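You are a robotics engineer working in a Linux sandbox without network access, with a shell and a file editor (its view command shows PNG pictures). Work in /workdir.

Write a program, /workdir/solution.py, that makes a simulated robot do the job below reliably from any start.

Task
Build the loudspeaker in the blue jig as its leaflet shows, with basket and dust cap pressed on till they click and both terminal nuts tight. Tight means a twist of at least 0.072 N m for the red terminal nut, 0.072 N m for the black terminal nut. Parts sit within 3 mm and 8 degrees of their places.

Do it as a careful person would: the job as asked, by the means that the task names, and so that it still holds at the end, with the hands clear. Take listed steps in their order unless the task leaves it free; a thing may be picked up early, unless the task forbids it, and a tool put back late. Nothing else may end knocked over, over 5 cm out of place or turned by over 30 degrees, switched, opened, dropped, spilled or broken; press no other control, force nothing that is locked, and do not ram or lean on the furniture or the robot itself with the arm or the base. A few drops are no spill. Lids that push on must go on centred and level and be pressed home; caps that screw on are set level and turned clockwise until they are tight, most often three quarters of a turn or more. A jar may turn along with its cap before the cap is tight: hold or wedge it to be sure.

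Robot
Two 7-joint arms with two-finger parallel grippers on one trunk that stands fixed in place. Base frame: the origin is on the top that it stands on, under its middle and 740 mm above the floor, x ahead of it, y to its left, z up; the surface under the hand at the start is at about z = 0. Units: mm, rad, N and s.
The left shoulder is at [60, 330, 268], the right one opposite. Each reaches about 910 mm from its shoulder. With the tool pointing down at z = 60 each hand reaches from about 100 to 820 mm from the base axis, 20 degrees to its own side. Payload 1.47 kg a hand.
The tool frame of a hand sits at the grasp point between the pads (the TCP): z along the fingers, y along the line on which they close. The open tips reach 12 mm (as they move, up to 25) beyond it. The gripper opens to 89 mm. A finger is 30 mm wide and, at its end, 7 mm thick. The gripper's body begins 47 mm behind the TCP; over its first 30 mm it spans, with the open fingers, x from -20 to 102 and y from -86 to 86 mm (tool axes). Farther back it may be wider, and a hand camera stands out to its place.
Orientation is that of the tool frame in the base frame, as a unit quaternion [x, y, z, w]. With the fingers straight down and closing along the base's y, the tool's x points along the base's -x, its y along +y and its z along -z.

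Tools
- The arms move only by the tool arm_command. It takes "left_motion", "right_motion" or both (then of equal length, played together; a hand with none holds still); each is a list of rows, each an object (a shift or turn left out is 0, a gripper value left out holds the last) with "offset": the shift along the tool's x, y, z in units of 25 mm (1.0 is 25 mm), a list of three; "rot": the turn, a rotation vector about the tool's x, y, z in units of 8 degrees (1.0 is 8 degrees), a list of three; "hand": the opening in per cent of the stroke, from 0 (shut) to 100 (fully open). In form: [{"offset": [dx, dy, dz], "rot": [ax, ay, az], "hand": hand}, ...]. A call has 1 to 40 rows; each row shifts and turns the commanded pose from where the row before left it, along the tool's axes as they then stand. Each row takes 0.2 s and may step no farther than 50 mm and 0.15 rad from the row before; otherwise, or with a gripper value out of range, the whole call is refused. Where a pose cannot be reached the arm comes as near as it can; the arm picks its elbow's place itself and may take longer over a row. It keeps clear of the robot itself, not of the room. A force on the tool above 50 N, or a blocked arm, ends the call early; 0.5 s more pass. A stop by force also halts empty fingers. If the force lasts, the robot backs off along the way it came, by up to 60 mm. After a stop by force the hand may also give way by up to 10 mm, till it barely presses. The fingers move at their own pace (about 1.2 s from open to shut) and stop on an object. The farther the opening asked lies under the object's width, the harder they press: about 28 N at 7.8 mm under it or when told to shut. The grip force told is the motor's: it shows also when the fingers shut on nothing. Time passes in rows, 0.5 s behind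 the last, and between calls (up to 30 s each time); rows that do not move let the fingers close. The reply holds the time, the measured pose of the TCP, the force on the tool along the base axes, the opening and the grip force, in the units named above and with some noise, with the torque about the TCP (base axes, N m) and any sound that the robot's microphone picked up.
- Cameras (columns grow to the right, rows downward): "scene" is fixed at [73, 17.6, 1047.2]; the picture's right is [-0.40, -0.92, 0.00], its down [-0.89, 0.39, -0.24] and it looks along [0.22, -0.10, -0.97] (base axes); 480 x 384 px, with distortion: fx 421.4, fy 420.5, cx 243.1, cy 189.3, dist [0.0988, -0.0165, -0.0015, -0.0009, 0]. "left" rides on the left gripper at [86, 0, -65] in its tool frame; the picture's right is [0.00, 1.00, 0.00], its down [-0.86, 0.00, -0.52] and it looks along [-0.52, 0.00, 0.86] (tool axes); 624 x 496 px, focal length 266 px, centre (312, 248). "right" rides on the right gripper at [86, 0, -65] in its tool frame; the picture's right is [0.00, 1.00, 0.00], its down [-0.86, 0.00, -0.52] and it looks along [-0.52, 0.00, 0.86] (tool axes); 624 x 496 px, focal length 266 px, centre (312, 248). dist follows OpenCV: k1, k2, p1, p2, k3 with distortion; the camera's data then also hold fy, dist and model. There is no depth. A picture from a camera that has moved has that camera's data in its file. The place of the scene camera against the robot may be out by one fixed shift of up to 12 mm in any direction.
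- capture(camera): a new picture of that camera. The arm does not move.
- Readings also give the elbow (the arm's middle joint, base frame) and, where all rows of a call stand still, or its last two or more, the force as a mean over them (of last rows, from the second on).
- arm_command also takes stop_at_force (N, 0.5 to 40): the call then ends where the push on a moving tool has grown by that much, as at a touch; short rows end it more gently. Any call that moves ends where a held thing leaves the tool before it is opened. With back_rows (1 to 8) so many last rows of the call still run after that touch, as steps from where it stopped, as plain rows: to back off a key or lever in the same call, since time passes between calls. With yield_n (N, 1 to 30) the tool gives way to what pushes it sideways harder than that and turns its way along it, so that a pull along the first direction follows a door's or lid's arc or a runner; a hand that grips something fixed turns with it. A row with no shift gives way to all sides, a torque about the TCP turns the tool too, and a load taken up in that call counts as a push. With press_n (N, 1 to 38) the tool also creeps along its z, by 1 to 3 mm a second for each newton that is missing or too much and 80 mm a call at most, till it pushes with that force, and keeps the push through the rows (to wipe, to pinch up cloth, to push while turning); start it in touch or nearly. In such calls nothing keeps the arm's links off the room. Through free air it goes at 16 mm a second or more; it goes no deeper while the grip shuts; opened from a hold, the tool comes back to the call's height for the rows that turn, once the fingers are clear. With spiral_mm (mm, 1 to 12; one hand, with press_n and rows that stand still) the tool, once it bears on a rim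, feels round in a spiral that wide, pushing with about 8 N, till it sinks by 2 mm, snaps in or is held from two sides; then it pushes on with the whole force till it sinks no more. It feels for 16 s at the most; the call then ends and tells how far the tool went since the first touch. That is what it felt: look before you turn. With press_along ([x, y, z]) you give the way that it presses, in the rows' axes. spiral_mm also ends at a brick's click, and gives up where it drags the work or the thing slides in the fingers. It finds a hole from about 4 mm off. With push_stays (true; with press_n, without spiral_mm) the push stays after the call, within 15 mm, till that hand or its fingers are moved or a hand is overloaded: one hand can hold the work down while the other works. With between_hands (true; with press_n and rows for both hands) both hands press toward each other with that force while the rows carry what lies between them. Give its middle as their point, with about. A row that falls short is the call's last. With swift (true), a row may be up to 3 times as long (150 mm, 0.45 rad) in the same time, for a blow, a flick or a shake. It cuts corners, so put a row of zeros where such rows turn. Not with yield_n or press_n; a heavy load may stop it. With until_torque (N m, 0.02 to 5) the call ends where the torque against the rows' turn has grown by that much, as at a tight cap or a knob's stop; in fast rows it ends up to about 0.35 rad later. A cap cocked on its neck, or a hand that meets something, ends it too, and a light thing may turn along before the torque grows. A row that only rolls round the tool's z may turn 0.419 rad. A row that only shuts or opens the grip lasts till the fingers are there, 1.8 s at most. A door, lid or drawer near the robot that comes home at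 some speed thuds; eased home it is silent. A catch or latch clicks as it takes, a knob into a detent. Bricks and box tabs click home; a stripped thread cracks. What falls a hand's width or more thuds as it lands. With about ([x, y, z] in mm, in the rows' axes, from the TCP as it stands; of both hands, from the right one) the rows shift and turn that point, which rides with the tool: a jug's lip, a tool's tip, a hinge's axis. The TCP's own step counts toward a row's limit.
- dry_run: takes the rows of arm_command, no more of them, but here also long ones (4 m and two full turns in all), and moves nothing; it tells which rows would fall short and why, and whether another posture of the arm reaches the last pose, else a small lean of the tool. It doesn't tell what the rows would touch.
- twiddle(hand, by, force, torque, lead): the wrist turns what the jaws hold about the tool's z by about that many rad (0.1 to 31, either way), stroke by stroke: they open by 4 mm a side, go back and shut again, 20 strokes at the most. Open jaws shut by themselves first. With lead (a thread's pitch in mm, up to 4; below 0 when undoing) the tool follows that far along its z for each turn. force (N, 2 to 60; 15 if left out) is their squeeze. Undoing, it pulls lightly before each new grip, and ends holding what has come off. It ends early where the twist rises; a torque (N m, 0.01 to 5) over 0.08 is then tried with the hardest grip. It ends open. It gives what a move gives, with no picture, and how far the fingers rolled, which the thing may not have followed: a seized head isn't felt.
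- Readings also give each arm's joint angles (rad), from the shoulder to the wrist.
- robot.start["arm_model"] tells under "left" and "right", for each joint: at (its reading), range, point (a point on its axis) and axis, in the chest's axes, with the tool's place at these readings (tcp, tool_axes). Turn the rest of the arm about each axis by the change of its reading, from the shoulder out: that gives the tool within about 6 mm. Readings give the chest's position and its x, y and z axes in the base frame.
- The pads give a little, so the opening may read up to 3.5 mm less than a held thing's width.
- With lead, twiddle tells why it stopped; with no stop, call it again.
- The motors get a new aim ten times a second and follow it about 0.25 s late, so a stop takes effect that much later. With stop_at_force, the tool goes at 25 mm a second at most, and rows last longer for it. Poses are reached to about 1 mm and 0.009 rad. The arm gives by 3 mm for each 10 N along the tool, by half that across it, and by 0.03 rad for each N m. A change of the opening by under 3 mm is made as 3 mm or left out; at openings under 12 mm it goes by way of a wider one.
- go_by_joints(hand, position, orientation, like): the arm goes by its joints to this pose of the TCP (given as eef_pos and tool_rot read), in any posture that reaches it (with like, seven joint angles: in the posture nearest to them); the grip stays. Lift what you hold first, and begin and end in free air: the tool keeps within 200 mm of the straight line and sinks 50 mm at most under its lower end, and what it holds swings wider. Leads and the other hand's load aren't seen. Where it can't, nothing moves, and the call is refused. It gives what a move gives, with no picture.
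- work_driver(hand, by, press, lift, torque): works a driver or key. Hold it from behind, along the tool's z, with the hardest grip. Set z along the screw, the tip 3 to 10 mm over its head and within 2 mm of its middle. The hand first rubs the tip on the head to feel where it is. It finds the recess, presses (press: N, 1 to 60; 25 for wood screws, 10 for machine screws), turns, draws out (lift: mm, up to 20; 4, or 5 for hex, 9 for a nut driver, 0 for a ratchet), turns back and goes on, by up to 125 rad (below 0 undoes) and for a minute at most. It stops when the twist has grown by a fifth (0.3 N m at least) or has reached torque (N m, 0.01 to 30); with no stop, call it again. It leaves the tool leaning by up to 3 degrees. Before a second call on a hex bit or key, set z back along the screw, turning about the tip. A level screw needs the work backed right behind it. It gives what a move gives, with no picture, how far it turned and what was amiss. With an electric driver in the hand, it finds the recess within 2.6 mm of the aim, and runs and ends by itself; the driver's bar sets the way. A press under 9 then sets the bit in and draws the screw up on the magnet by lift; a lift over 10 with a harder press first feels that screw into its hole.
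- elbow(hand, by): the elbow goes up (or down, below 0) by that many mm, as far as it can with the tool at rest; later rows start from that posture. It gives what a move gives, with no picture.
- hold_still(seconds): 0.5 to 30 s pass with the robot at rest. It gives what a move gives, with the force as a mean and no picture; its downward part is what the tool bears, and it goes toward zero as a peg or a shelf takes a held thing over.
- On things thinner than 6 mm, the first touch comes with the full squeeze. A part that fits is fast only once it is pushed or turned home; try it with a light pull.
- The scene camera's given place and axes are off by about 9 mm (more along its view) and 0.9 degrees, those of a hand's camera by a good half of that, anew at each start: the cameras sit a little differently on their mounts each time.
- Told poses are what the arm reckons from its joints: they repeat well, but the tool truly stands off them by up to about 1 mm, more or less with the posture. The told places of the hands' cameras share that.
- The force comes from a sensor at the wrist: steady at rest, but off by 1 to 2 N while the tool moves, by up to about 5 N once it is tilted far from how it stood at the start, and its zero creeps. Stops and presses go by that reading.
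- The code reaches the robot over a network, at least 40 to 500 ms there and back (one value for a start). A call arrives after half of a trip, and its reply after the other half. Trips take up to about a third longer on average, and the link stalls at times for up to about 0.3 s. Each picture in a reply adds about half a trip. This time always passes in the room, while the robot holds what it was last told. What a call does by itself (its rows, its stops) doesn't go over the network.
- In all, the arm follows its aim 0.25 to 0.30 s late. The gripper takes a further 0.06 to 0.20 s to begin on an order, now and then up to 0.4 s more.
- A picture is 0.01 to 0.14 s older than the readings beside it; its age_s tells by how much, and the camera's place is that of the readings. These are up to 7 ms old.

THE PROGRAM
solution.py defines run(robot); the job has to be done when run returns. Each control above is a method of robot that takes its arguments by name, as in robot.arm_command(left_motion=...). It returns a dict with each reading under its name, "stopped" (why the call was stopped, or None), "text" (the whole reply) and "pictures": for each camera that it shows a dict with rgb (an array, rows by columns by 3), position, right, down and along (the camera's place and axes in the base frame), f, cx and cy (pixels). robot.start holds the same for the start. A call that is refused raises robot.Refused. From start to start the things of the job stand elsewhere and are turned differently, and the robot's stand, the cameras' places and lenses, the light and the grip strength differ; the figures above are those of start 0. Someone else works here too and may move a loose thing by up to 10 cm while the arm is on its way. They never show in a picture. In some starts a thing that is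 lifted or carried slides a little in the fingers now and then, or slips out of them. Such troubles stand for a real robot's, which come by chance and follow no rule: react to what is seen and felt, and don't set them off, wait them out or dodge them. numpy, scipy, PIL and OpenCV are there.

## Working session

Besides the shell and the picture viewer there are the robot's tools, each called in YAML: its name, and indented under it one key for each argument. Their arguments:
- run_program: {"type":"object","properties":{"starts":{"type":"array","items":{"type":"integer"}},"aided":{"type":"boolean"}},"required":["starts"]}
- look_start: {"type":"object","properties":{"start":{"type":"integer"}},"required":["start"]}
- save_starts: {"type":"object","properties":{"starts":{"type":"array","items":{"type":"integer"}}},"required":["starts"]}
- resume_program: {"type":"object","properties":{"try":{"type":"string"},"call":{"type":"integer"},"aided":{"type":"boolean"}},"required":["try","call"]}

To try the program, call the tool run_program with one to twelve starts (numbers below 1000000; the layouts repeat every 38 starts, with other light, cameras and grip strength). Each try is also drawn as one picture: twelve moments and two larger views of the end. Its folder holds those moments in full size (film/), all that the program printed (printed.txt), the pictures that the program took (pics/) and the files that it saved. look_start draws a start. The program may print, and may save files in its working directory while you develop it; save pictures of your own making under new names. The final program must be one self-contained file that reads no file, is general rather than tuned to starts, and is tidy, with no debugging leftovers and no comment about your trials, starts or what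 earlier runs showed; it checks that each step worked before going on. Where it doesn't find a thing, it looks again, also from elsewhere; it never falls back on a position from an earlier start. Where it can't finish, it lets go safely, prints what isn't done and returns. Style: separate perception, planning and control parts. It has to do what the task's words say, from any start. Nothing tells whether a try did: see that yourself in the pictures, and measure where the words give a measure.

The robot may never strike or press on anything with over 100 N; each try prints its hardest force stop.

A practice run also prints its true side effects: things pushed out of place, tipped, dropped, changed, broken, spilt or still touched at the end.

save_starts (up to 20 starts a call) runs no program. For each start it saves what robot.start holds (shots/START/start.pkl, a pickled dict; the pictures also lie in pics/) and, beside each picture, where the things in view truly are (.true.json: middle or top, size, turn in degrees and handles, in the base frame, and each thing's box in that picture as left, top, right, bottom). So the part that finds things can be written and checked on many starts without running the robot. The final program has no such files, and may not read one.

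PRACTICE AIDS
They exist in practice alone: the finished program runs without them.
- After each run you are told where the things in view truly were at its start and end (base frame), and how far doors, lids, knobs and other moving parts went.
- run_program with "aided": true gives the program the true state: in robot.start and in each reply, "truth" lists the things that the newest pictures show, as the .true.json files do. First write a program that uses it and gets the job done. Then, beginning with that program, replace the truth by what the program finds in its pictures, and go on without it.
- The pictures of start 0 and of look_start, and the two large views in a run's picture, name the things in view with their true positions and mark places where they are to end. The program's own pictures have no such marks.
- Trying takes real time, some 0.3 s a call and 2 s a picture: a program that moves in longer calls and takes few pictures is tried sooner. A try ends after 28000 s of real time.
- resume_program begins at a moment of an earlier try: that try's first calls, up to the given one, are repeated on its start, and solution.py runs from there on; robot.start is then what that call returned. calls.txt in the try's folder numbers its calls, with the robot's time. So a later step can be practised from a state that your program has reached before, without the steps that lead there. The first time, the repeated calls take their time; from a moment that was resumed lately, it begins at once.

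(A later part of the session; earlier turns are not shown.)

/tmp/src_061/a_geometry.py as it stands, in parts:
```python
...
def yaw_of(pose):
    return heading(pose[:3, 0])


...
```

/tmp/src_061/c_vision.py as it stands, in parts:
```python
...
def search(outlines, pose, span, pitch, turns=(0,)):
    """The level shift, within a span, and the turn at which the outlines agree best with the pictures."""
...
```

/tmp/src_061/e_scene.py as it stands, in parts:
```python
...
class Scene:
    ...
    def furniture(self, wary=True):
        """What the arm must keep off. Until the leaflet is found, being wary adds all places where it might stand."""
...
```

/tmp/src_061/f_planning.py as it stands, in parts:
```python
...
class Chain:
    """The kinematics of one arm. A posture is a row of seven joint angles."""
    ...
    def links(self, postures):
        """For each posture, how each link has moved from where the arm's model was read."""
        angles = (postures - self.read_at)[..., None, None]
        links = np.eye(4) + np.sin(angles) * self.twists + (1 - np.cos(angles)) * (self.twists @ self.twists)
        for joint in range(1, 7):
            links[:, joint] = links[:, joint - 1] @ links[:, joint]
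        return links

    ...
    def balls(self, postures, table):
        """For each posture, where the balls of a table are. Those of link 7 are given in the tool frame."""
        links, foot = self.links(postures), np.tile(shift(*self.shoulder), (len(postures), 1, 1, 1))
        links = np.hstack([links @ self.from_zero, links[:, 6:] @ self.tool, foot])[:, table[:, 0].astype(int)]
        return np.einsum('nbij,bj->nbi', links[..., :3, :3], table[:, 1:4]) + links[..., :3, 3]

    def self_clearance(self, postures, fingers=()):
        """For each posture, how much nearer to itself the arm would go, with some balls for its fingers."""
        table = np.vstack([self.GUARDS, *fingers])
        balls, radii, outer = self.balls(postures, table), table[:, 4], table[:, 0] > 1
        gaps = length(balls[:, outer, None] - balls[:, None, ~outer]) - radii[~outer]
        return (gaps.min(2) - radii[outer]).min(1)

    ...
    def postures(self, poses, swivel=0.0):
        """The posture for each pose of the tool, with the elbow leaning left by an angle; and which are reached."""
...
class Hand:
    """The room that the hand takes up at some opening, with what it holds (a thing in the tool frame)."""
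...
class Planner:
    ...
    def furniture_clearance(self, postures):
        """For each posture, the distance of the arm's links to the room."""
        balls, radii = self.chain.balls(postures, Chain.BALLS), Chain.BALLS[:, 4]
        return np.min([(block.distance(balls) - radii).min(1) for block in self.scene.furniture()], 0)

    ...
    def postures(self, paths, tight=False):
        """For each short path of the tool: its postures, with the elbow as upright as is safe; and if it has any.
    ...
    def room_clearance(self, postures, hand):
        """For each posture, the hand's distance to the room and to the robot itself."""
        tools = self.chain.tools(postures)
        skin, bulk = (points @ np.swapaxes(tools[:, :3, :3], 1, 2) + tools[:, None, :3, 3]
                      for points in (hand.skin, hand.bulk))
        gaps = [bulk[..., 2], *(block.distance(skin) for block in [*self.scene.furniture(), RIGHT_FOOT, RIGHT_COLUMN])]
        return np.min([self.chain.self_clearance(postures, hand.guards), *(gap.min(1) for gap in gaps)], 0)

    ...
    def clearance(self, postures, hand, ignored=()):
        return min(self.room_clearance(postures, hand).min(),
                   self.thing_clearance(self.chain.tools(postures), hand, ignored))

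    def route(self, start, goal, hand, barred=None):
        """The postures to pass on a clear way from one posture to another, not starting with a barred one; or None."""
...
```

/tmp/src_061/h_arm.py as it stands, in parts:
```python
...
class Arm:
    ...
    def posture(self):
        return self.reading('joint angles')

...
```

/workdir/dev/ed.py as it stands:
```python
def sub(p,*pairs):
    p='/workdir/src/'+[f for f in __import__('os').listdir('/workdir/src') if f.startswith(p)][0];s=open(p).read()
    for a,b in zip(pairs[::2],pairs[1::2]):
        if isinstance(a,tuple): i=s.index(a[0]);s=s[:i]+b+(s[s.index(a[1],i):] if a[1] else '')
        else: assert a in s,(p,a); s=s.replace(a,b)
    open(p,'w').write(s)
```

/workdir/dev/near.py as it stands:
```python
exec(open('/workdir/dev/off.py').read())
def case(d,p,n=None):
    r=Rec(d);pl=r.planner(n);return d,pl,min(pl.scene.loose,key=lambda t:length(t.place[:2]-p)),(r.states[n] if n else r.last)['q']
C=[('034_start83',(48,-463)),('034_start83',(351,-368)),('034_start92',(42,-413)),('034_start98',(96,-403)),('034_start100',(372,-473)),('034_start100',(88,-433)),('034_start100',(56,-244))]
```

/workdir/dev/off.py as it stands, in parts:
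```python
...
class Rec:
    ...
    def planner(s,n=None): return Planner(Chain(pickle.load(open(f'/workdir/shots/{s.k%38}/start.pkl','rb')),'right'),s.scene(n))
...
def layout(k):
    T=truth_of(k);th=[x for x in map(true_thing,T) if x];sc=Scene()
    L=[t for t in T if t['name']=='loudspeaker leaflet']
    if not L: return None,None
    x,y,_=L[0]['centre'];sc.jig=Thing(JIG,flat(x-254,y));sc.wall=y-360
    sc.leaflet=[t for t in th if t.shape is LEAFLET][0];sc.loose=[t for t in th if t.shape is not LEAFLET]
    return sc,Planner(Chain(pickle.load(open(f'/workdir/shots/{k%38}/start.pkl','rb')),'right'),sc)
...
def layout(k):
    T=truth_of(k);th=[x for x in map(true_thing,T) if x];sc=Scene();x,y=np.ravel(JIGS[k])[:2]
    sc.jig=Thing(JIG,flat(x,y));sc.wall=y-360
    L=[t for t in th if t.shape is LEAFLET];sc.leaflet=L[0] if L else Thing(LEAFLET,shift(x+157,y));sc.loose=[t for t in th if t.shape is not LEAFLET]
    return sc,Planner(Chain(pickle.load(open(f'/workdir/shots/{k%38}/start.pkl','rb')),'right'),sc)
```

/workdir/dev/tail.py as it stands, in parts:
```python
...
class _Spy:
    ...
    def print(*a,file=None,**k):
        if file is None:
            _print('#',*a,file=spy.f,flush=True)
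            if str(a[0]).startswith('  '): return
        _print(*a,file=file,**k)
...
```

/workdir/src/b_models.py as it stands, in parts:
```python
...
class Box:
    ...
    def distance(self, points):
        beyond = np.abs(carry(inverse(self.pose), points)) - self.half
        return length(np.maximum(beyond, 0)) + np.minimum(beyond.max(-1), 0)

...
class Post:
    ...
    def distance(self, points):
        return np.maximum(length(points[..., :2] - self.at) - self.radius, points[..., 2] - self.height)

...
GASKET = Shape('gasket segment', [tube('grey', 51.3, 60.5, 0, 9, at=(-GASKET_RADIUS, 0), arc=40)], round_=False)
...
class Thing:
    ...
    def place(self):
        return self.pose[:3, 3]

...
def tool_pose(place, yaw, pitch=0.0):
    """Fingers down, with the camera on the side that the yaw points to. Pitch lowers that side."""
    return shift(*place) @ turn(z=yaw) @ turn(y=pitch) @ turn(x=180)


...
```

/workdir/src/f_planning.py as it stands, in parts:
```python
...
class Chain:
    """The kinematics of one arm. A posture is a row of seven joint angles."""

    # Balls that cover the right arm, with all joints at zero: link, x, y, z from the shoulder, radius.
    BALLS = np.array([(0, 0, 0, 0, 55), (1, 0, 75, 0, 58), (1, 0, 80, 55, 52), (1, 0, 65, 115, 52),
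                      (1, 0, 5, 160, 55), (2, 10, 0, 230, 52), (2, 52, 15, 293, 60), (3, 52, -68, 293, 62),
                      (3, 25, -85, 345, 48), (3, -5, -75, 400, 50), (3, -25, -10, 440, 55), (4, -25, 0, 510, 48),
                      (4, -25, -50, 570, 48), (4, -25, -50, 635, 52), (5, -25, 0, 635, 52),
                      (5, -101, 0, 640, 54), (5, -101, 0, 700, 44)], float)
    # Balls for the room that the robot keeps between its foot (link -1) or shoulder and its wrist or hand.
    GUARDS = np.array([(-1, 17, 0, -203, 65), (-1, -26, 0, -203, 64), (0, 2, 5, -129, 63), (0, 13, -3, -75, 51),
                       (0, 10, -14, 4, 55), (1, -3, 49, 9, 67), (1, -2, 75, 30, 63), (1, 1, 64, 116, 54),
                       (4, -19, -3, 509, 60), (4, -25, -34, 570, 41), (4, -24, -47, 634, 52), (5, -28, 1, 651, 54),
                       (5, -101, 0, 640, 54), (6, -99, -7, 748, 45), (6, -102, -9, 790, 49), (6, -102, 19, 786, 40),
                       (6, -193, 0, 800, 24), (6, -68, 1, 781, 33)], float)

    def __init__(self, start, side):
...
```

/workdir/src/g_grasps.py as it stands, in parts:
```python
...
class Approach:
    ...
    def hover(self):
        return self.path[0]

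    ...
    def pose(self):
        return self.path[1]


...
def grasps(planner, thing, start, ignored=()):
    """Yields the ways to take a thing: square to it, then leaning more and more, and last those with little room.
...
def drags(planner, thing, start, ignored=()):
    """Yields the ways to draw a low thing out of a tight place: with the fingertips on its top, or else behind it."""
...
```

```bash
cd /workdir; for r in runs/049_* runs/06[12]_*; do echo $r $(grep -o "hardest press[^']*" $r/log.txt | tail -1) $(grep -o "stops so far[^']*" $r/log.txt | tail -1); done | grep -e hardest -e stops; ./lg 062_start220 840 871 250 | sed -E "s/'hardest press of base,trunk or arm so far//; s/\{,'position': //" | cut -c1-200
```

```text
runs/049_start129 stops so far: 1, the hardest at 50 N
runs/062_start211 stops so far: 6, the hardest at 69 N
runs/062_start220 hardest press of base, trunk or arm so far: 63 N stops so far: 3
840 ac {(1,{'hand': 0.0})} -> 1454.5 [329.0,-132.4,170.4] [0.2,-0.1,0.4] [0.0,0.01,0.0] 0.0 22.8 []
841 gj [501.11,-81.42,513.6]} -> 1476.0 [500.9,-81.7,512.8] [0.0,-0.4,0.7] [0.03,0.04,0.05] 0.0 22.5 []
842 gj [463.22,-191.57,889.73]} -> 1478.4 [463.6,-190.8,888.9] [-0.2,-1.1,0.7] [0.0,0.04,0.13] 0.0 23.0 []
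843 gj [196.25,-327.45,1126.81]} -> 1480.0 [196.6,-327.1,1125.7] [-0.9,-1.4,0.3] [-0.12,0.06,0.13] 0.0 22.6 []
844 gj [150.24,-228.71,1126.82]} -> 1482.5 [150.1,-228.5,1126.6] [-0.1,-1.2,0.2] [-0.11,-0.05,0.07] 0.0 22.9 []
845 gj [46.65,-195.03,1126.82]} -> 1484.2 [46.7,-194.9,1126.9] [0.3,-1.3,0.0] [-0.11,-0.11,0.03] 0.0 22.7 []
846 gj [-48.64,-247.82,1126.8]} -> 1485.9 [-49.0,-247.7,1126.7] [0.7,-0.6,-0.5] [-0.03,-0.09,-0.01] 0.0 22.2 []
847 gj [-269.91,-66.11,853.43]} -> 1487.5 [-269.4,-66.5,853.7] [0.7,0.0,-0.3] [0.01,-0.01,0.07] 0.0 22.3 []
848 gj [-276.56,-41.47,449.54]} -> 1489.3 [-276.3,-42.1,449.0] [0.4,0.3,0.3] [-0.07,0.0,0.06] 0.0 22.7 []
849 gj [-68.58,-175.82,129.59]} -> 1492.0 [-72.8,-172.3,131.8] [0.0,0.1,0.7] [-0.01,0.02,-0.01] 0.0 22.7 ['the right upper arm leant on something,up to 64 N',: 63 N','stops so far: 1','stopped: 
850 gj [-276.56,-41.47,449.54]} -> 1493.6 [-277.3,-41.1,450.6] [0.4,0.1,0.2] [-0.02,0.02,0.04] 0.0 22.8 [: 63 N','stops so far: 1']
851 gj [-277.69,-42.02,540.46]} -> 1494.9 [-277.5,-41.7,540.2] [0.5,0.5,0.2] [-0.07,0.02,0.06] 0.0 22.5 [: 63 N','stops so far: 1']
852 gj [-207.02,-82.05,316.16]} -> 1496.5 [-206.8,-82.9,315.5] [0.4,0.3,0.6] [-0.07,0.03,0.02] 0.0 22.5 [: 63 N','stops so far: 1']
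853 gj [-68.58,-175.82,129.59]} -> 1499.0 [-69.9,-174.2,130.6] [0.0,0.1,0.7] [-0.02,0.01,-0.01] 0.0 22.3 ['the right upper arm leant on something,up to 59 N',: 63 N','stops so far: 2','stopped: 
854 gj [-207.02,-82.05,316.16]} -> 1500.4 [-207.1,-82.0,316.5] [0.2,0.1,0.4] [-0.03,-0.01,0.01] 0.0 22.4 [: 63 N','stops so far: 2']
855 ac {(2,{[0.528,0.572,-0.38],})} -> 1501.4 [-232.4,-56.9,341.3] [0.4,0.2,0.6] [-0.04,0.03,0.02] 0.0 22.9 [: 63 N','stops so far: 2']
856 gj [-232.71,-57.82,376.39]} -> 1502.5 [-232.6,-57.6,376.0] [0.3,0.1,0.6] [-0.04,0.01,0.01] 0.0 22.1 [: 63 N','stops so far: 2']
857 gj [-68.58,-175.82,129.59]} -> 1505.2 [-72.9,-172.8,133.7] [0.0,0.0,0.6] [0.0,0.0,0.0] 0.0 22.5 ['the right upper arm leant on something,up to 28 N',: 63 N','stops so far: 3','stopped: the a
858 gj [-232.71,-57.82,376.39]} -> 1506.9 [-233.4,-57.5,377.2] [0.0,0.0,0.0] [-0.02,-0.03,0.0] 0.0 22.7 [: 63 N','stops so far: 3']
859 gj [-105.61,-124.22,182.8]} -> 1508.4 [-105.3,-124.7,182.6] [0.2,-0.1,0.9] [0.03,0.05,-0.01] 0.0 22.7 [: 63 N','stops so far: 3']
# Trouble: there is no clear way for the arm.
862 ac {(1,{'hand': 5.624})} -> 1511.8 [-105.7,-124.3,182.8] [0.0,0.1,0.6] [0.0,0.01,-0.02] 4.2 0.0 [: 63 N','stops so far: 3']
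863 ac {(1,{[-0.008,-0.004,0.012],})} -> 1512.6 [-105.7,-124.3,182.7] [0.0,0.0,0.6] [0.01,0.0,-0.01] 4.2 0.0 [: 63 N','stops so far: 3']
864 ac {(1,{[0.0,0.0,0.0],})} -> 1513.4 [-105.7,-124.3,182.7] [-0.1,0.0,0.6] [0.01,-0.01,-0.01] 4.2 0.1 [: 63 N','stops so far: 3']
#   --- gasket segment 1513.4 864
865 ac {(1,{'hand': 0.0})} -> 1524.2 [-105.7,-124.3,182.7] [0.0,0.1,0.8] [0.0,0.02,-0.01] 0.0 22.3 [: 63 N','stops so far: 3']
866 gj [-59.69,-183.1,132.5]} -> 1536.5 [-59.2,-183.3,132.0] [0.2,0.4,0.5] [-0.06,0.03,-0.02] 0.0 22.9 [: 63 N','stops so far: 3']
867 gj [-59.52,-183.04,132.56]} -> 1540.7 [-59.3,-182.9,132.5] [0.1,0.2,0.5] [-0.02,0.01,-0.01] 0.0 22.7 [: 63 N','stops so far: 3']
870 gj [-60.75,-179.69,132.46]} -> 1543.1 [-60.9,-179.3,132.1] [0.2,0.0,0.7] [0.0,0.05,0.0] 0.0 23.0 [: 63 N','stops so far: 3']
871 gj [-63.03,-175.51,132.02]} -> 1544.4 [-62.7,-176.0,131.8] [0.2,0.2,0.5] [-0.02,0.03,-0.01] 0.0 23.2 [: 63 N','stops so far: 3']
```

```bash
cd /workdir; cat > /tmp/q.py <<'E'
exec(open('/workdir/dev/off.py').read())
r=Rec('062_start220');n=max(k for k in r.states if k<=840);P=r.planner(n);sc=P.scene
print([(t.shape,t.place.round(),round(yaw_of(t.pose))) for t in sc.loose],sc.wall)
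g=[t for t in sc.loose if t.shape is GASKET][0]
start=P.postures([[tool_pose((329,-132,170),0)]])[0][0,0]
print(P.chain.low,P.chain.high)
t=time.time();c=Counter()
for w in grasps(P,g,start):
    c[(w.lean,w.width)]+=1
    if c[(w.lean,w.width)]<3: print('grasp',w.lean,w.width,w.easy,w.pose[:3,3].round(),w.pose[:3,2],w.posture,P.furniture_clearance(w.posture[None]),P.chain.self_clearance(w.posture[None]))
print(c,time.time()-t)
for w in itertools.islice(drags(P,g,start),14): print('drag',(w.path[-1]-w.hover)[:2,3].round(),w.pose[:3,3].round(),w.pose[:3,2],w.posture,P.furniture_clearance(w.posture[None]),P.chain.self_clearance(w.posture[None]))
E
python /tmp/q.py; grep -n "^849 \|^853 \|^857 " runs/062_start220/log.txt | cut -c1-700; sed -n 849,850p runs/062_start220/calls.txt | cut -c1-400; ls runs | grep -E "start(30|68|106|144)$"
```

```text
[(cone stand, array([ 391., -379.,    0.]), 0), (gasket segment, array([ -18., -178.,    0.]), 42)] -492.0
[-3.02 -1.99 -3.02 -0.02 -3.02 -1.63 -3.02] [3.02 2.03 3.02 3.13 3.02 3.08 3.02]
grasp 8 10.5 False [ -53. -160.   28.] [ 0.13 -0.04 -0.99] [ 2.73 -0.77 -0.51  2.93 -0.47  1.09  2.91] [18.49] [68.43]
grasp 8 10.5 False [ -60. -158.   28.] [ 0.13 -0.04 -0.99] [ 2.77 -0.74 -0.53  2.92 -0.47  1.08  2.93] [21.08] [72.23]
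grasp 16 10.5 False [ -22. -176.   29.] [ 0.18 -0.2  -0.96] [ 2.7  -0.67 -0.58  2.85 -0.39  1.2   0.17] [20.41] [85.63]
grasp 16 10.5 False [ -56. -159.   29.] [ 0.26 -0.08 -0.96] [ 2.36 -0.49 -0.    2.81 -0.15  1.07  2.73] [25.85] [86.94]
grasp 25 10.5 False [ -50. -161.   30.] [ 0.41 -0.12 -0.91] [ 2.43 -0.31 -0.    2.68 -0.2   1.18  2.82] [38.19] [108.32]
grasp 25 10.5 False [ -54. -159.   30.] [ 0.41 -0.12 -0.91] [ 2.43 -0.29 -0.    2.66 -0.19  1.18  2.82] [38.99] [111.61]
grasp 34 10.5 False [ -20. -178.   30.] [ 0.37 -0.42 -0.83] [ 0.82 -0.54  1.33  2.52  0.34  1.4  -0.51] [10.37] [66.]
grasp 34 10.5 False [ -53. -160.   30.] [ 0.54 -0.15 -0.83] [ 2.49 -0.09 -0.    2.5  -0.21  1.3   2.89] [43.18] [138.43]
grasp 34 77.8 False [ -28. -187.   23.] [-0.42 -0.37 -0.83] [ 1.39 -0.41 -0.    2.83  0.37  1.24  0.45] [19.71] [82.63]
grasp 34 77.8 False [ -24. -184.   23.] [-0.42 -0.37 -0.83] [ 1.38 -0.4  -0.    2.81  0.37  1.24  0.44] [23.71] [84.81]
grasp 42 10.5 False [ -57. -159.   30.] [ 0.64 -0.18 -0.74] [ 2.53  0.1   0.    2.34 -0.22  1.41  2.93] [42.35] [163.35]
grasp 42 10.5 False [ -22. -176.   30.] [ 0.45 -0.5  -0.74] [-2.65  0.79 -1.52  2.34  0.46  1.58 -0.67] [13.34] [189.73]
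grasp 42 77.8 False [ -26. -185.   23.] [-0.5  -0.45 -0.74] [ 1.3  -0.2  -0.    2.71  0.38  1.3  -2.8 ] [74.16] [92.03]
grasp 42 77.8 False [ -22. -182.   23.] [-0.5  -0.45 -0.74] [ 1.29 -0.18 -0.    2.69  0.38  1.31 -2.81] [74.61] [95.14]
grasp 50 10.5 False [ -59. -158.   29.] [ 0.74 -0.21 -0.64] [ 2.56  0.28  0.    2.19 -0.23  1.52  2.96] [41.06] [184.83]
grasp 50 10.5 False [ -65. -156.   29.] [ 0.74 -0.21 -0.64] [ 2.57  0.3   0.    2.17 -0.22  1.53  2.96] [40.89] [188.14]
grasp 12 10.5 False [ -22. -176.   29.] [ 0.14 -0.15 -0.98] [ 2.6  -0.77 -0.51  2.92 -0.39  1.17  0.15] [12.79] [69.99]
grasp 12 10.5 False [ -22. -176.   29.] [ 0.14 -0.15 -0.98] [ 2.6  -0.77 -0.51  2.93 -0.39  1.17 -3.  ] [12.74] [38.07]
grasp 20 10.5 False [ -17. -182.   30.] [ 0.23 -0.25 -0.94] [ 2.77 -0.61 -0.64  2.8  -0.38  1.24  0.18] [20.89] [96.33]
grasp 20 10.5 False [ -49. -161.   30.] [ 0.33 -0.09 -0.94] [ 2.38 -0.42 -0.    2.77 -0.18  1.12  2.76] [30.23] [94.95]
grasp 29 10.5 False [ -19. -179.   30.] [ 0.32 -0.36 -0.87] [ 2.17 -0.25 -0.    2.63 -0.07  1.26 -0.09] [3.85] [116.4]
grasp 29 10.5 False [ -23. -174.   30.] [ 0.32 -0.36 -0.87] [ 1.32 -0.35  0.85  2.61  0.16  1.27 -0.32] [5.04] [67.23]
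grasp 29 77.8 False [ -23. -183.   22.] [-0.36 -0.32 -0.87] [ 0.97 -0.58  0.49  2.87  0.56  1.3   0.31] [2.29] [44.32]
grasp 29 77.8 False [ -23. -183.   22.] [-0.36 -0.32 -0.87] [ 0.97 -0.58  0.49  2.87  0.56  1.3  -2.83] [2.04] [44.3]
grasp 38 10.5 False [ -22. -176.   30.] [ 0.41 -0.46 -0.79] [ 0.6  -0.79  1.51  2.41  0.48  1.54 -0.69] [13.26] [82.51]
grasp 38 10.5 False [ -56. -159.   30.] [ 0.59 -0.17 -0.79] [ 2.52  0.01  0.    2.41 -0.21  1.36  2.91] [43.12] [152.89]
grasp 38 77.8 False [ -26. -185.   23.] [-0.46 -0.41 -0.79] [ 1.34 -0.3  -0.    2.76  0.38  1.28  0.39] [48.64] [94.05]
grasp 38 77.8 False [ -26. -185.   23.] [-0.46 -0.41 -0.79] [ 1.34 -0.3  -0.    2.76  0.38  1.28 -2.76] [48.42] [84.08]
grasp 46 10.5 False [ -59. -158.   29.] [ 0.69 -0.2  -0.69] [ 2.55  0.19  0.    2.26 -0.22  1.47  2.95] [41.61] [174.98]
grasp 46 10.5 False [ -55. -159.   29.] [ 0.69 -0.2  -0.69] [ 2.55  0.18  0.    2.28 -0.23  1.46  2.94] [41.75] [172.7]
grasp 46 77.8 False [ -24. -184.   23.] [-0.53 -0.48 -0.69] [ 1.27 -0.09 -0.    2.64  0.39  1.33 -2.85] [63.71] [102.45]
grasp 46 77.8 False [ -27. -187.   23.] [-0.53 -0.48 -0.69] [ 1.27 -0.1  -0.    2.66  0.39  1.33 -2.84] [62.81] [99.82]
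grasp 56 10.5 False [ -63. -157.   27.] [ 0.8  -0.23 -0.56] [ 2.58  0.42  0.    2.07 -0.23  1.61  2.97] [40.29] [201.14]
grasp 56 10.5 False [ -59. -158.   28.] [ 0.8  -0.23 -0.56] [ 2.58  0.41  0.    2.09 -0.23  1.6   2.97] [40.42] [198.45]
Counter({(20, 10.5): 29, (29, 10.5): 18, (12, 10.5): 16, (42, 10.5): 12, (38, 10.5): 12, (16, 10.5): 10, (34, 10.5): 10, (8, 10.5): 8, (25, 10.5): 8, (46, 10.5): 6, (34, 77.8): 4, (50, 10.5): 4, (38, 77.8): 4, (56, 10.5): 4, (42, 77.8): 2, (29, 77.8): 2, (46, 77.8): 2}) 5.364607095718384
drag [117.  43.] [ -32. -168.   38.] [-0.41 -0.34 -0.85] [ 1.44 -0.44 -0.    2.82  0.39  1.22  0.52] [14.41] [83.67]
drag [117.  43.] [ -32. -168.   38.] [ 0.52 -0.09 -0.85] [ 2.5  -0.25 -0.    2.65 -0.25  1.26 -0.32] [37.51] [114.48]
drag [117.  43.] [ -32. -168.   38.] [-0.41 -0.34 -0.85] [ 1.44 -0.44 -0.    2.82  0.39  1.22 -2.62] [14.17] [83.6]
drag [117.  43.] [ -32. -168.   38.] [ 0.52 -0.09 -0.85] [ 2.5  -0.25 -0.    2.65 -0.25  1.26  2.82] [37.52] [107.06]
drag [117.  43.] [ -19. -179.   38.] [-0.41 -0.34 -0.85] [ 0.86 -0.54  0.53  2.82  0.56  1.36  0.28] [16.77] [49.69]
drag [117.  43.] [ -24. -178.   37.] [ 0.66 -0.12 -0.74] [ 2.58 -0.06 -0.    2.53 -0.26  1.37 -0.24] [40.43] [134.18]
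drag [117.  43.] [ -24. -179.   37.] [ 0.67  0.   -0.74] [ 2.68 -0.11 -0.    2.59 -0.31  1.35 -0.28] [35.5] [124.98]
drag [117.  43.] [ -19. -179.   38.] [ 0.52 -0.09 -0.85] [ 2.51 -0.31 -0.    2.71 -0.25  1.27 -0.32] [35.45] [105.3]
drag [117.  43.] [ -19. -179.   38.] [ 0.52 -0.09 -0.85] [ 2.51 -0.31 -0.    2.71 -0.25  1.27  2.82] [35.45] [90.83]
drag [117.  43.] [ -19. -179.   38.] [-0.34 -0.41 -0.85] [ 1.47 -0.4  -0.    2.79  0.32  1.25 -2.72] [27.12] [78.72]
drag [117.  43.] [ -32. -168.   38.] [ 0.53  0.   -0.85] [ 2.58 -0.3  -0.    2.7  -0.3   1.24 -0.39] [33.32] [106.4]
drag [117.  43.] [ -24. -180.   37.] [ 0.66  0.12 -0.74] [ 2.78 -0.17 -0.    2.66 -0.36  1.33  2.82] [31.63] [106.17]
drag [117.  43.] [ -32. -168.   38.] [ 0.53 -0.   -0.85] [ 2.58 -0.3  -0.    2.7  -0.3   1.24  2.75] [33.32] [104.33]
drag [117.  43.] [ -19. -179.   38.] [-0.41 -0.34 -0.85] [ 0.86 -0.54  0.53  2.82  0.56  1.36 -2.86] [16.54] [49.67]
1076:849 go_by_joints {'hand': 'right', 'like': [2.49, -0.61, 0.0, 2.86, -0.23, 1.18, -0.54], 'position': [-68.58, -175.82, 129.59]} -> 1492.0 [-72.8, -172.3, 131.8] [0.0, 0.1, 0.7] [-0.01, 0.02, -0.01] 0.0 22.7 [2.534, -0.606, -0.052, 2.847, -0.248, 1.182, -0.517] ['the right upper arm leant on something, up to 64 N', 'hardest press of base, trunk or arm so far: 63 N', 'stops so far: 1', 'stopped (right hand): the arm was blocked (upper arm on something outside); the commanded pose is now the measured one']
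1080:853 go_by_joints {'hand': 'right', 'like': [2.49, -0.61, 0.0, 2.86, -0.23, 1.18, -0.54], 'position': [-68.58, -175.82, 129.59]} -> 1499.0 [-69.9, -174.2, 130.6] [0.0, 0.1, 0.7] [-0.02, 0.01, -0.01] 0.0 22.3 [2.536, -0.604, -0.054, 2.85, -0.25, 1.19, -0.518] ['the right upper arm leant on something, up to 59 N', 'hardest press of base, trunk or arm so far: 63 N', 'stops so far: 2', 'stopped (right hand): the arm was blocked (upper arm on something outside); the commanded pose is now the measured one']
1084:857 go_by_joints {'hand': 'right', 'like': [2.49, -0.61, 0.0, 2.86, -0.23, 1.18, -0.54], 'position': [-68.58, -175.82, 129.59]} -> 1505.2 [-72.9, -172.8, 133.7] [0.0, 0.0, 0.6] [0.0, 0.0, 0.0] 0.0 22.5 [2.534, -0.602, -0.042, 2.84, -0.25, 1.194, -0.515] ['the right upper arm leant on something, up to 28 N', 'hardest press of base, trunk or arm so far: 63 N', 'stops so far: 3', 'stopped (right hand): the arm was blocked (upper arm on something outside); the commanded pose is now the measured one']
849 1492.0 s go_by_joints
850 1493.6 s go_by_joints
038_start106
060_start144
```

```bash
cd /workdir; ls runs/062_start220/film; python -c "
import cv2,glob
f=sorted(glob.glob('runs/062_start220/film/*'))
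im=cv2.imread('runs/062_start220/film.png');print(im.shape);h=im.shape[0];cv2.imwrite('v/a.jpg',im[int(h*.36):],[1,85])"
```

```text
00_0s.png
01_49s.png
02_118s.png
03_170s.png
04_270s.png
05_424s.png
06_653s.png
07_856s.png
08_1063s.png
09_1242s.png
10_1537s.png
11_1853s.png
(1000, 1280, 3)
```

View /workdir/v/a.jpg

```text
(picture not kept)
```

```bash
cd /workdir; cat > /tmp/q.py <<'E'
exec(open('/workdir/dev/off.py').read())
r=Rec('062_start220');n=max(k for k in r.states if k<=840);P=r.planner(n);sc=P.scene
g=[t for t in sc.loose if t.shape is GASKET][0]
start=P.postures([[tool_pose((329,-132,170),0)]])[0][0,0]
def which(q):
    b=P.chain.balls(np.array([q]),Chain.BALLS)[0];G=np.array([bl.distance(b)-Chain.BALLS[:,4] for bl in sc.furniture()]);i,j=np.unravel_index(G.argmin(),G.shape);return i,j,G.min().round(1),b[j].round()
print(which([2.534,-0.606,-0.052,2.847,-0.248,1.182,-0.517]),which([2.49,-0.61,0.0,2.86,-0.23,1.18,-0.54]))
L=P.chain.links(np.array([[2.534,-0.606,-0.052,2.847,-0.248,1.182,-0.517]]))[0]@P.chain.from_zero
print('wall dir in link2',L[2][:3,:3].T@[0,-1,0],L[2][:3,3])
for nm,ways in (('grasp',grasps(P,g,start)),('drag',itertools.islice(drags(P,g,start),30))):
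  for w in itertools.islice((w for w in ways if abs(w.posture[0])<1.9),9):
    t=time.time();ro=P.route(start,w.posture,Hand(w.opening))
    print(nm,w.lean,w.width,w.opening,w.hover[:3,3].round(),w.posture,which(w.posture),P.clearance(w.posture[None],Hand(w.opening)).round(1),ro and len(ro),round(time.time()-t,1))
E
python /tmp/q.py; ./pr 038_start106 | tail -22 | cut -c1-120; cat /tmp/n.py | head -30
```

```text
(np.int64(0), np.int64(3), np.float64(19.1), array([  77., -421.,  363.])) (np.int64(0), np.int64(6), np.float64(14.0), array([ 150., -418.,  538.]))
wall dir in link2 [-0.51  0.8   0.33] [  60.  -330.1  268. ]
grasp 34 10.5 23.5 [ -59. -134.  117.] [ 0.82 -0.54  1.33  2.52  0.34  1.4  -0.51] (np.int64(9), np.int64(13), np.float64(10.4), array([-97., -84., 373.])) 12.3 None 15.6
grasp 34 10.5 23.5 [ -59. -134.  117.] [ 0.83 -0.54  1.33  2.52  0.34  1.4   2.63] (np.int64(9), np.int64(13), np.float64(10.4), array([-96., -84., 373.])) 12.3 None 15.5
grasp 34 77.8 88.9 [  16. -148.  110.] [ 1.39 -0.41 -0.    2.83  0.37  1.24  0.45] (np.int64(0), np.int64(7), np.float64(19.7), array([ 115., -410.,  558.])) 28.9 3 0.4
grasp 34 77.8 88.9 [  20. -144.  110.] [ 1.38 -0.4  -0.    2.81  0.37  1.24  0.44] (np.int64(0), np.int64(7), np.float64(23.7), array([ 115., -406.,  559.])) 26.2 3 0.4
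grasp 34 77.8 88.9 [  16. -148.  110.] [ 1.39 -0.41 -0.    2.83  0.37  1.24 -2.7 ] (np.int64(0), np.int64(7), np.float64(19.5), array([ 115., -411.,  558.])) 28.9 None 17.4
grasp 34 77.8 88.9 [  20. -144.  110.] [ 1.38 -0.4  -0.    2.82  0.37  1.24 -2.7 ] (np.int64(0), np.int64(7), np.float64(23.5), array([ 115., -407.,  559.])) 26.2 None 21.2
grasp 42 77.8 88.9 [  28. -137.  104.] [ 1.3  -0.2  -0.    2.71  0.38  1.3  -2.8 ] (np.int64(8), np.int64(16), np.float64(74.2), array([119., -55., 240.])) 18.1 2 1.1
grasp 42 77.8 88.9 [  32. -133.  104.] [ 1.29 -0.18 -0.    2.69  0.38  1.31 -2.81] (np.int64(8), np.int64(16), np.float64(74.6), array([123., -51., 240.])) 14.7 2 1.3
grasp 29 10.5 23.5 [ -55. -138.  117.] [ 1.32 -0.35  0.85  2.61  0.16  1.27 -0.32] (np.int64(9), np.int64(15), np.float64(5.0), array([-134.,  -51.,  329.])) 13.8 None 15.4
drag 0.0 0.0 0 [   6. -136.  117.] [ 1.44 -0.44 -0.    2.82  0.39  1.22  0.52] (np.int64(0), np.int64(7), np.float64(14.4), array([ 118., -416.,  556.])) 18.4 3 0.1
drag 0.0 0.0 0 [   6. -136.  117.] [ 1.44 -0.44 -0.    2.82  0.39  1.22 -2.62] (np.int64(0), np.int64(7), np.float64(14.2), array([ 117., -416.,  556.])) 33.6 3 1.3
drag 0.0 0.0 0 [  19. -147.  117.] [ 0.86 -0.54  0.53  2.82  0.56  1.36  0.28] (np.int64(0), np.int64(7), np.float64(16.8), array([  31., -413.,  561.])) 35.0 1 0.1
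drag 0.0 0.0 0 [  13. -141.  117.] [ 1.47 -0.4  -0.    2.79  0.32  1.25 -2.72] (np.int64(0), np.int64(7), np.float64(27.1), array([ 121., -403.,  559.])) 37.7 3 0.5
drag 0.0 0.0 0 [  19. -147.  117.] [ 0.86 -0.54  0.53  2.82  0.56  1.36 -2.86] (np.int64(0), np.int64(7), np.float64(16.5), array([  31., -413.,  561.])) 43.7 1 0.2
drag 0.0 0.0 0 [  -0. -130.  117.] [ 1.52 -0.36 -0.    2.76  0.35  1.23 -2.69] (np.int64(0), np.int64(5), np.float64(37.3), array([  56., -403.,  486.])) 22.3 8 1.1
drag 0.0 0.0 0 [ -86. -155.  111.] [ 0.97 -0.26  1.49  2.49 -0.02  1.36 -0.41] (np.int64(0), np.int64(6), np.float64(59.9), array([ -33., -372.,  548.])) 63.7 None 8.5
drag 0.0 0.0 0 [  30. -133.  111.] [ 1.22 -0.27 -0.    2.76  0.46  1.29 -2.72] (np.int64(0), np.int64(7), np.float64(50.1), array([ 114., -380.,  565.])) 24.6 2 0.2
drag 0.0 0.0 0 [  19. -147.  117.] [ 0.86 -0.54  0.53  2.82  0.56  1.36  0.28] (np.int64(0), np.int64(7), np.float64(16.8), array([  31., -413.,  561.])) 35.0 1 0.1
Drawing the gasket segment into the open.
drag [28 10.] [[1.0, 0.0, 0.0], [0.0, -0.5, -0.8]] [-0.2 1.2 -0.1] [0.9 0.4 3.8]
drag [27.5 11.1 -0.2 0 0.2 0] [-0.3 0.6 3.4] None
found gasket segment [185 -58 0] 0 0.81
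locate gasket segment [-0.1 -0.5 -0.8 0 0 -0.6] [184.4 -58.5 -0.8] 0.88
down gasket segment lean 0 10.5 12.0 True [-0.5 0.5 -0.1 -0.2 0.1 -0.1]
grip [-0.1 -0.2 0 0 0 0.4] 0.84
load 12.0 [0.1 0 0 0 0 0.1] 0.1
seat [-0.4 -0.1 0.2 0.2 0 0.1] [-0.3 0.6 0.5] False False
basket [0.4 -0.7 28 -0.1 -0.6 -1.3] 0.88
built gasket segment [0.4 0.6 -0.6 -0.7 -0.2 0.6] 0.93 True
--- gasket segment 2063.5 1023
basket [0.4 -0.8 27.9 0 -0.5 -1.4] 0.91
built gasket segment [0 0.2 -0.3 1.3 -1.5 1.8] 0.81 True
--- gasket segment 2068.3 1028
basket [0.2 -1 28.1 -0.3 -0.2 -1.3] 0.9
built gasket segment [-0.3 0.5 -0.1 2.8 -0.3 0.4] 0.88 True
--- gasket segment 2073.3 1033
basket [0.2 -0.9 28.1 -0.2 0 -1.3] 0.87
built gasket segment [0.3 0.6 0 -0.4 -0.8 0.5] 0.92 True
built basket [-0.5 -2.1 0.1 -0.1 0.1 -2.3] 0.86 True
The loudspeaker is built.
exec(open('/workdir/dev/near.py').read())
import multiprocessing as mp
def job(c):
    out=[]
    if c[0]=='L':
        sc,pl=layout(c[1]);sc.wall+=2;t=min(sc.loose,key=lambda t:length(t.place[:2]-c[2]));q=np.array([-1.007,-0.581,0.627,2.297,0.335,1.346,2.601]);d=c[1]
        if t.shape.round: t.pose=shift(*t.place)
    else: d,pl,t,q=case(*c)
    out.append(f'{d} {t.shape} {t.place.round()} wall {round(pl.scene.wall)}')
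    def info(w):
        P=pl.postures([w.path],True)[0][0];return (pl.chain.self_clearance(P,Hand(w.opening).guards).min().round(1),pl.link_clearance(P).min().round(1),pl.room_clearance(P,Hand(w.opening)).min().round(1))
    t0=time.process_time();g=next(grasps(pl,t,q),None);t1=time.process_time()
    out.append(f'  grasp {g and (g.lean,g.width,np.array(info(g)),len(pl.route(q,g.posture,Hand(g.opening)) or []))} {t1-t0:.0f}s')
    D=list(itertools.islice(drags(pl,t,q),6));t2=time.process_time()
    for w in D[:1]: out.append(f'  drag {(w.path[-1]-w.hover)[:2,3].round()} tip {(carry(w.pose,(0,0,24))-t.place).round()} y {w.pose[:3,1]} z {w.pose[:3,2]} {np.array(info(w))} route {len(pl.route(q,w.posture,Hand(0)) or [])} {t2-t1:.0f}s')
    if not D: out.append(f'  no drag {t2-t1:.0f}s')
    return '\n'.join(out)
L=[C[i] for i in (0,2,3,5,6)]+[('L',k,p) for k,p in [(28,(618,-374)),(22,(612,-524)),(0,(362,-466)),(9,(144,-499)),(10,(345,-773)),(16,(318,-571)),(31,(401,-467)),(31,(2,-74)),(33,(344,-576)),(5,(208,-431)),(30,(-23,-183)),(28,(615,-456))]]
with mp.Pool(os.cpu_count()) as p:
    for s in p.imap(job,L): print(s,flush=True)
```

```bash
cd /workdir; for s in 215 220 221 216; do echo == $s; ./pr 062_start$s 150 | sed -n '/--- dust cap/,/--- gasket/p' | grep -e ^seat -e ^press -e ^built -e ^spiral; done; python - <<'E'
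exec(open('/workdir/dev/ed.py').read())
sub('f_', """(1, 0, 65, 115, 52),
                      (1, 0, 5, 160, 55), (2, 10, 0, 230, 52), (2, 52, 15, 293, 60), (3, 52, -68, 293, 62),
                      (3, 25, -85, 345, 48), (3, -5, -75, 400, 50), (3, -25, -10, 440, 55), (4, -25, 0, 510, 48),
                      (4, -25, -50, 570, 48), (4, -25, -50, 635, 52), (5, -25, 0, 635, 52),
""", """(1, 25, 86, 115, 50),
                      (1, -25, 86, 115, 50), (1, 0, 5, 160, 55), (2, 10, 0, 230, 52), (2, 52, 15, 293, 60),
                      (3, 52, -68, 293, 62), (3, 25, -85, 345, 48), (3, -5, -75, 400, 50), (3, -25, -10, 440, 55),
                      (4, -25, 0, 510, 48), (4, -25, -50, 570, 48), (4, -25, -50, 635, 52), (5, -25, 0, 635, 52),
""")
E
cat > /tmp/q.py <<'E'
exec(open('/workdir/dev/off.py').read())
import re
for d in sorted(glob.glob('runs/04[269]_*')+glob.glob('runs/038_*')+glob.glob('runs/06[12]_*')):
    try: sc,P=layout(int(d.split('start')[1])%38)
    except Exception as e: continue
    Q=[(l.split()[0],json.loads(m.group(1))) for l in open(d+'/log.txt') if "'left'" not in l for m in [re.search(r'-> .* (\[(?:-?[\d.e-]+, ){6}-?[\d.e-]+\])',l)] if m]
    if not Q: continue
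    q=np.array([x[1] for x in Q]);b=P.chain.balls(q,Chain.BALLS);G=b[...,1]-sc.wall-Chain.BALLS[:,4]
    if G[:,3:5].min()<12: i=G[:,3:5].min(1).argmin();print(d,Q[i][0],q[i],G[i,:9].round())
    if d.endswith('220'):
        for k in('849','857','866','867','876','885','931','952'):
            i=[x[0] for x in Q].index(k);print(k,q[i],G[i,:9].round(),P.room_clearance(q[[i]],Hand(88.9)),P.room_clearance(q[[i]],Hand(0)))
E
python /tmp/q.py
```

```text
== 215
seat [0.1 0 -0.2 -0.1 0.2 0.1] [-0.7 -0.7 0.5] True
built dust cap [0.1 0.2 1.1 -1.2 1.2 0] 0.82 True
press [-0.1 -0.2 -3.5] [-0.4 0 3] 0.0 snap
built dust cap [0 0.2 0.7 1.3 0.6 0] 0.77 True
== 220
seat [0.3 0.1 -0.7 0 -0.1 0.2] [0.8 0.4 2.8] False
built dust cap [-0.1 1 0 1.4 1 0] 0.63 True
press [0.2 0.5 -3.9] [-0.8 -0.5 2.8] 0.0 snap
built dust cap [-0.3 0.4 1.1 -1.7 0.5 0] 0.8 True
== 221
seat [0.3 -0.2 -0.2 0.1 0.1 0] [0.4 0.4 -0.2] True
built dust cap [0 0.5 -0.5 1.1 1 0] 0.79 True
press [-0.6 0 -5.1] [0.1 0 -0.5] 0.0 
press [1 -0.2 -5.3] [-0.2 0.2 2.2] 0.0 
press [0.5 0.2 -5.5] [-0.2 -0.3 6.6] 0.0 
press [0.8 0.3 -5.7] [-1.2 -1.1 9.3] 0.0 
press [0 0.5 -6.2] [0.3 -2.5 9.9] 0.0 snap
built dust cap [-0.1 -0.1 0.3 -1.3 1 0] 0.81 True
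== 216
seat [0.1 0 3 -0.1 0.1 -0.1] [-0.2 0.7 -0.9] True
seat [0 -0.1 2.7 -0.1 0.1 -0.1] [-0.3 0.6 -1.2] True
spiral [-2.1 2.5 -0.4 -0.4 -0.3 -0.5] [0.5 -1.8 -1.4]
built dust cap [-1 0.8 0 -1.3 0.3 0] 0.85 True
press [-0.5 -0.3 -4.7] [0.4 -0.1 0] 0.0 snap
built dust cap [-0.9 0.7 -0.3 -0.5 1.4 0] 0.78 True
runs/038_start106 838 [ 2.46 -0.58  0.06  2.85 -0.19  1.16 -0.53] [110.  48.  32.  21.  -5.  51.  38.  17.  82.]
runs/042_start107 466 [ 2.58 -0.35  0.29  2.94 -0.56  1.27  2.68] [110.  44.  35.  33.   8.  76.  73.  49. 126.]
runs/062_start220 849 [ 2.53 -0.61 -0.05  2.85 -0.25  1.18 -0.52] [110.  45.  29.  19.  -5.  54.  43.  24.  89.]
849 [ 2.53 -0.61 -0.05  2.85 -0.25  1.18 -0.52] [110.  45.  29.  19.  -5.  54.  43.  24.  89.] [65.2] [85.17]
857 [ 2.53 -0.6  -0.04  2.84 -0.25  1.19 -0.52] [110.  45.  29.  19.  -5.  54.  44.  24.  89.] [65.54] [85.77]
866 [ 2.93 -0.73 -0.44  2.87 -0.47  1.32 -0.32] [110.  34.  27.  19.  11.  83.  87.  81. 147.] [65.72] [83.92]
867 [ 2.66 -0.68 -0.17  2.88 -0.32  1.25  2.69] [110.  40.  26.  14.  -4.  59.  51.  34. 100.] [65.98] [67.51]
876 [ 2.49 -0.25  0.01  2.65 -0.24  1.26 -0.33] [110.  47.  41.  44.  15.  82.  84.  79. 144.] [44.9] [75.07]
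885 [ 2.21 -0.46 -0.11  2.82 -0.49  1.22 -0.57] [110.  62.  45.  40.   4.  50.  38.  33.  74.] [14.98] [24.57]
931 [ 0.54 -0.7   0.85  2.73  0.56  1.36 -0.12] [110. 171. 163. 160. 140.  61.  45.  58.  34.] [29.86] [34.]
952 [ 2.2  -0.18  0.22  2.66 -0.33  1.32  2.78] [110.  63.  58.  68.  28.  84.  86.  85. 146.] [27.21] [53.5]
runs/062_start221 491 [ 2.52 -0.35  0.25  2.16 -0.34  1.04  2.64] [110.  46.  37.  36.   9.  74.  71.  50. 125.]
```

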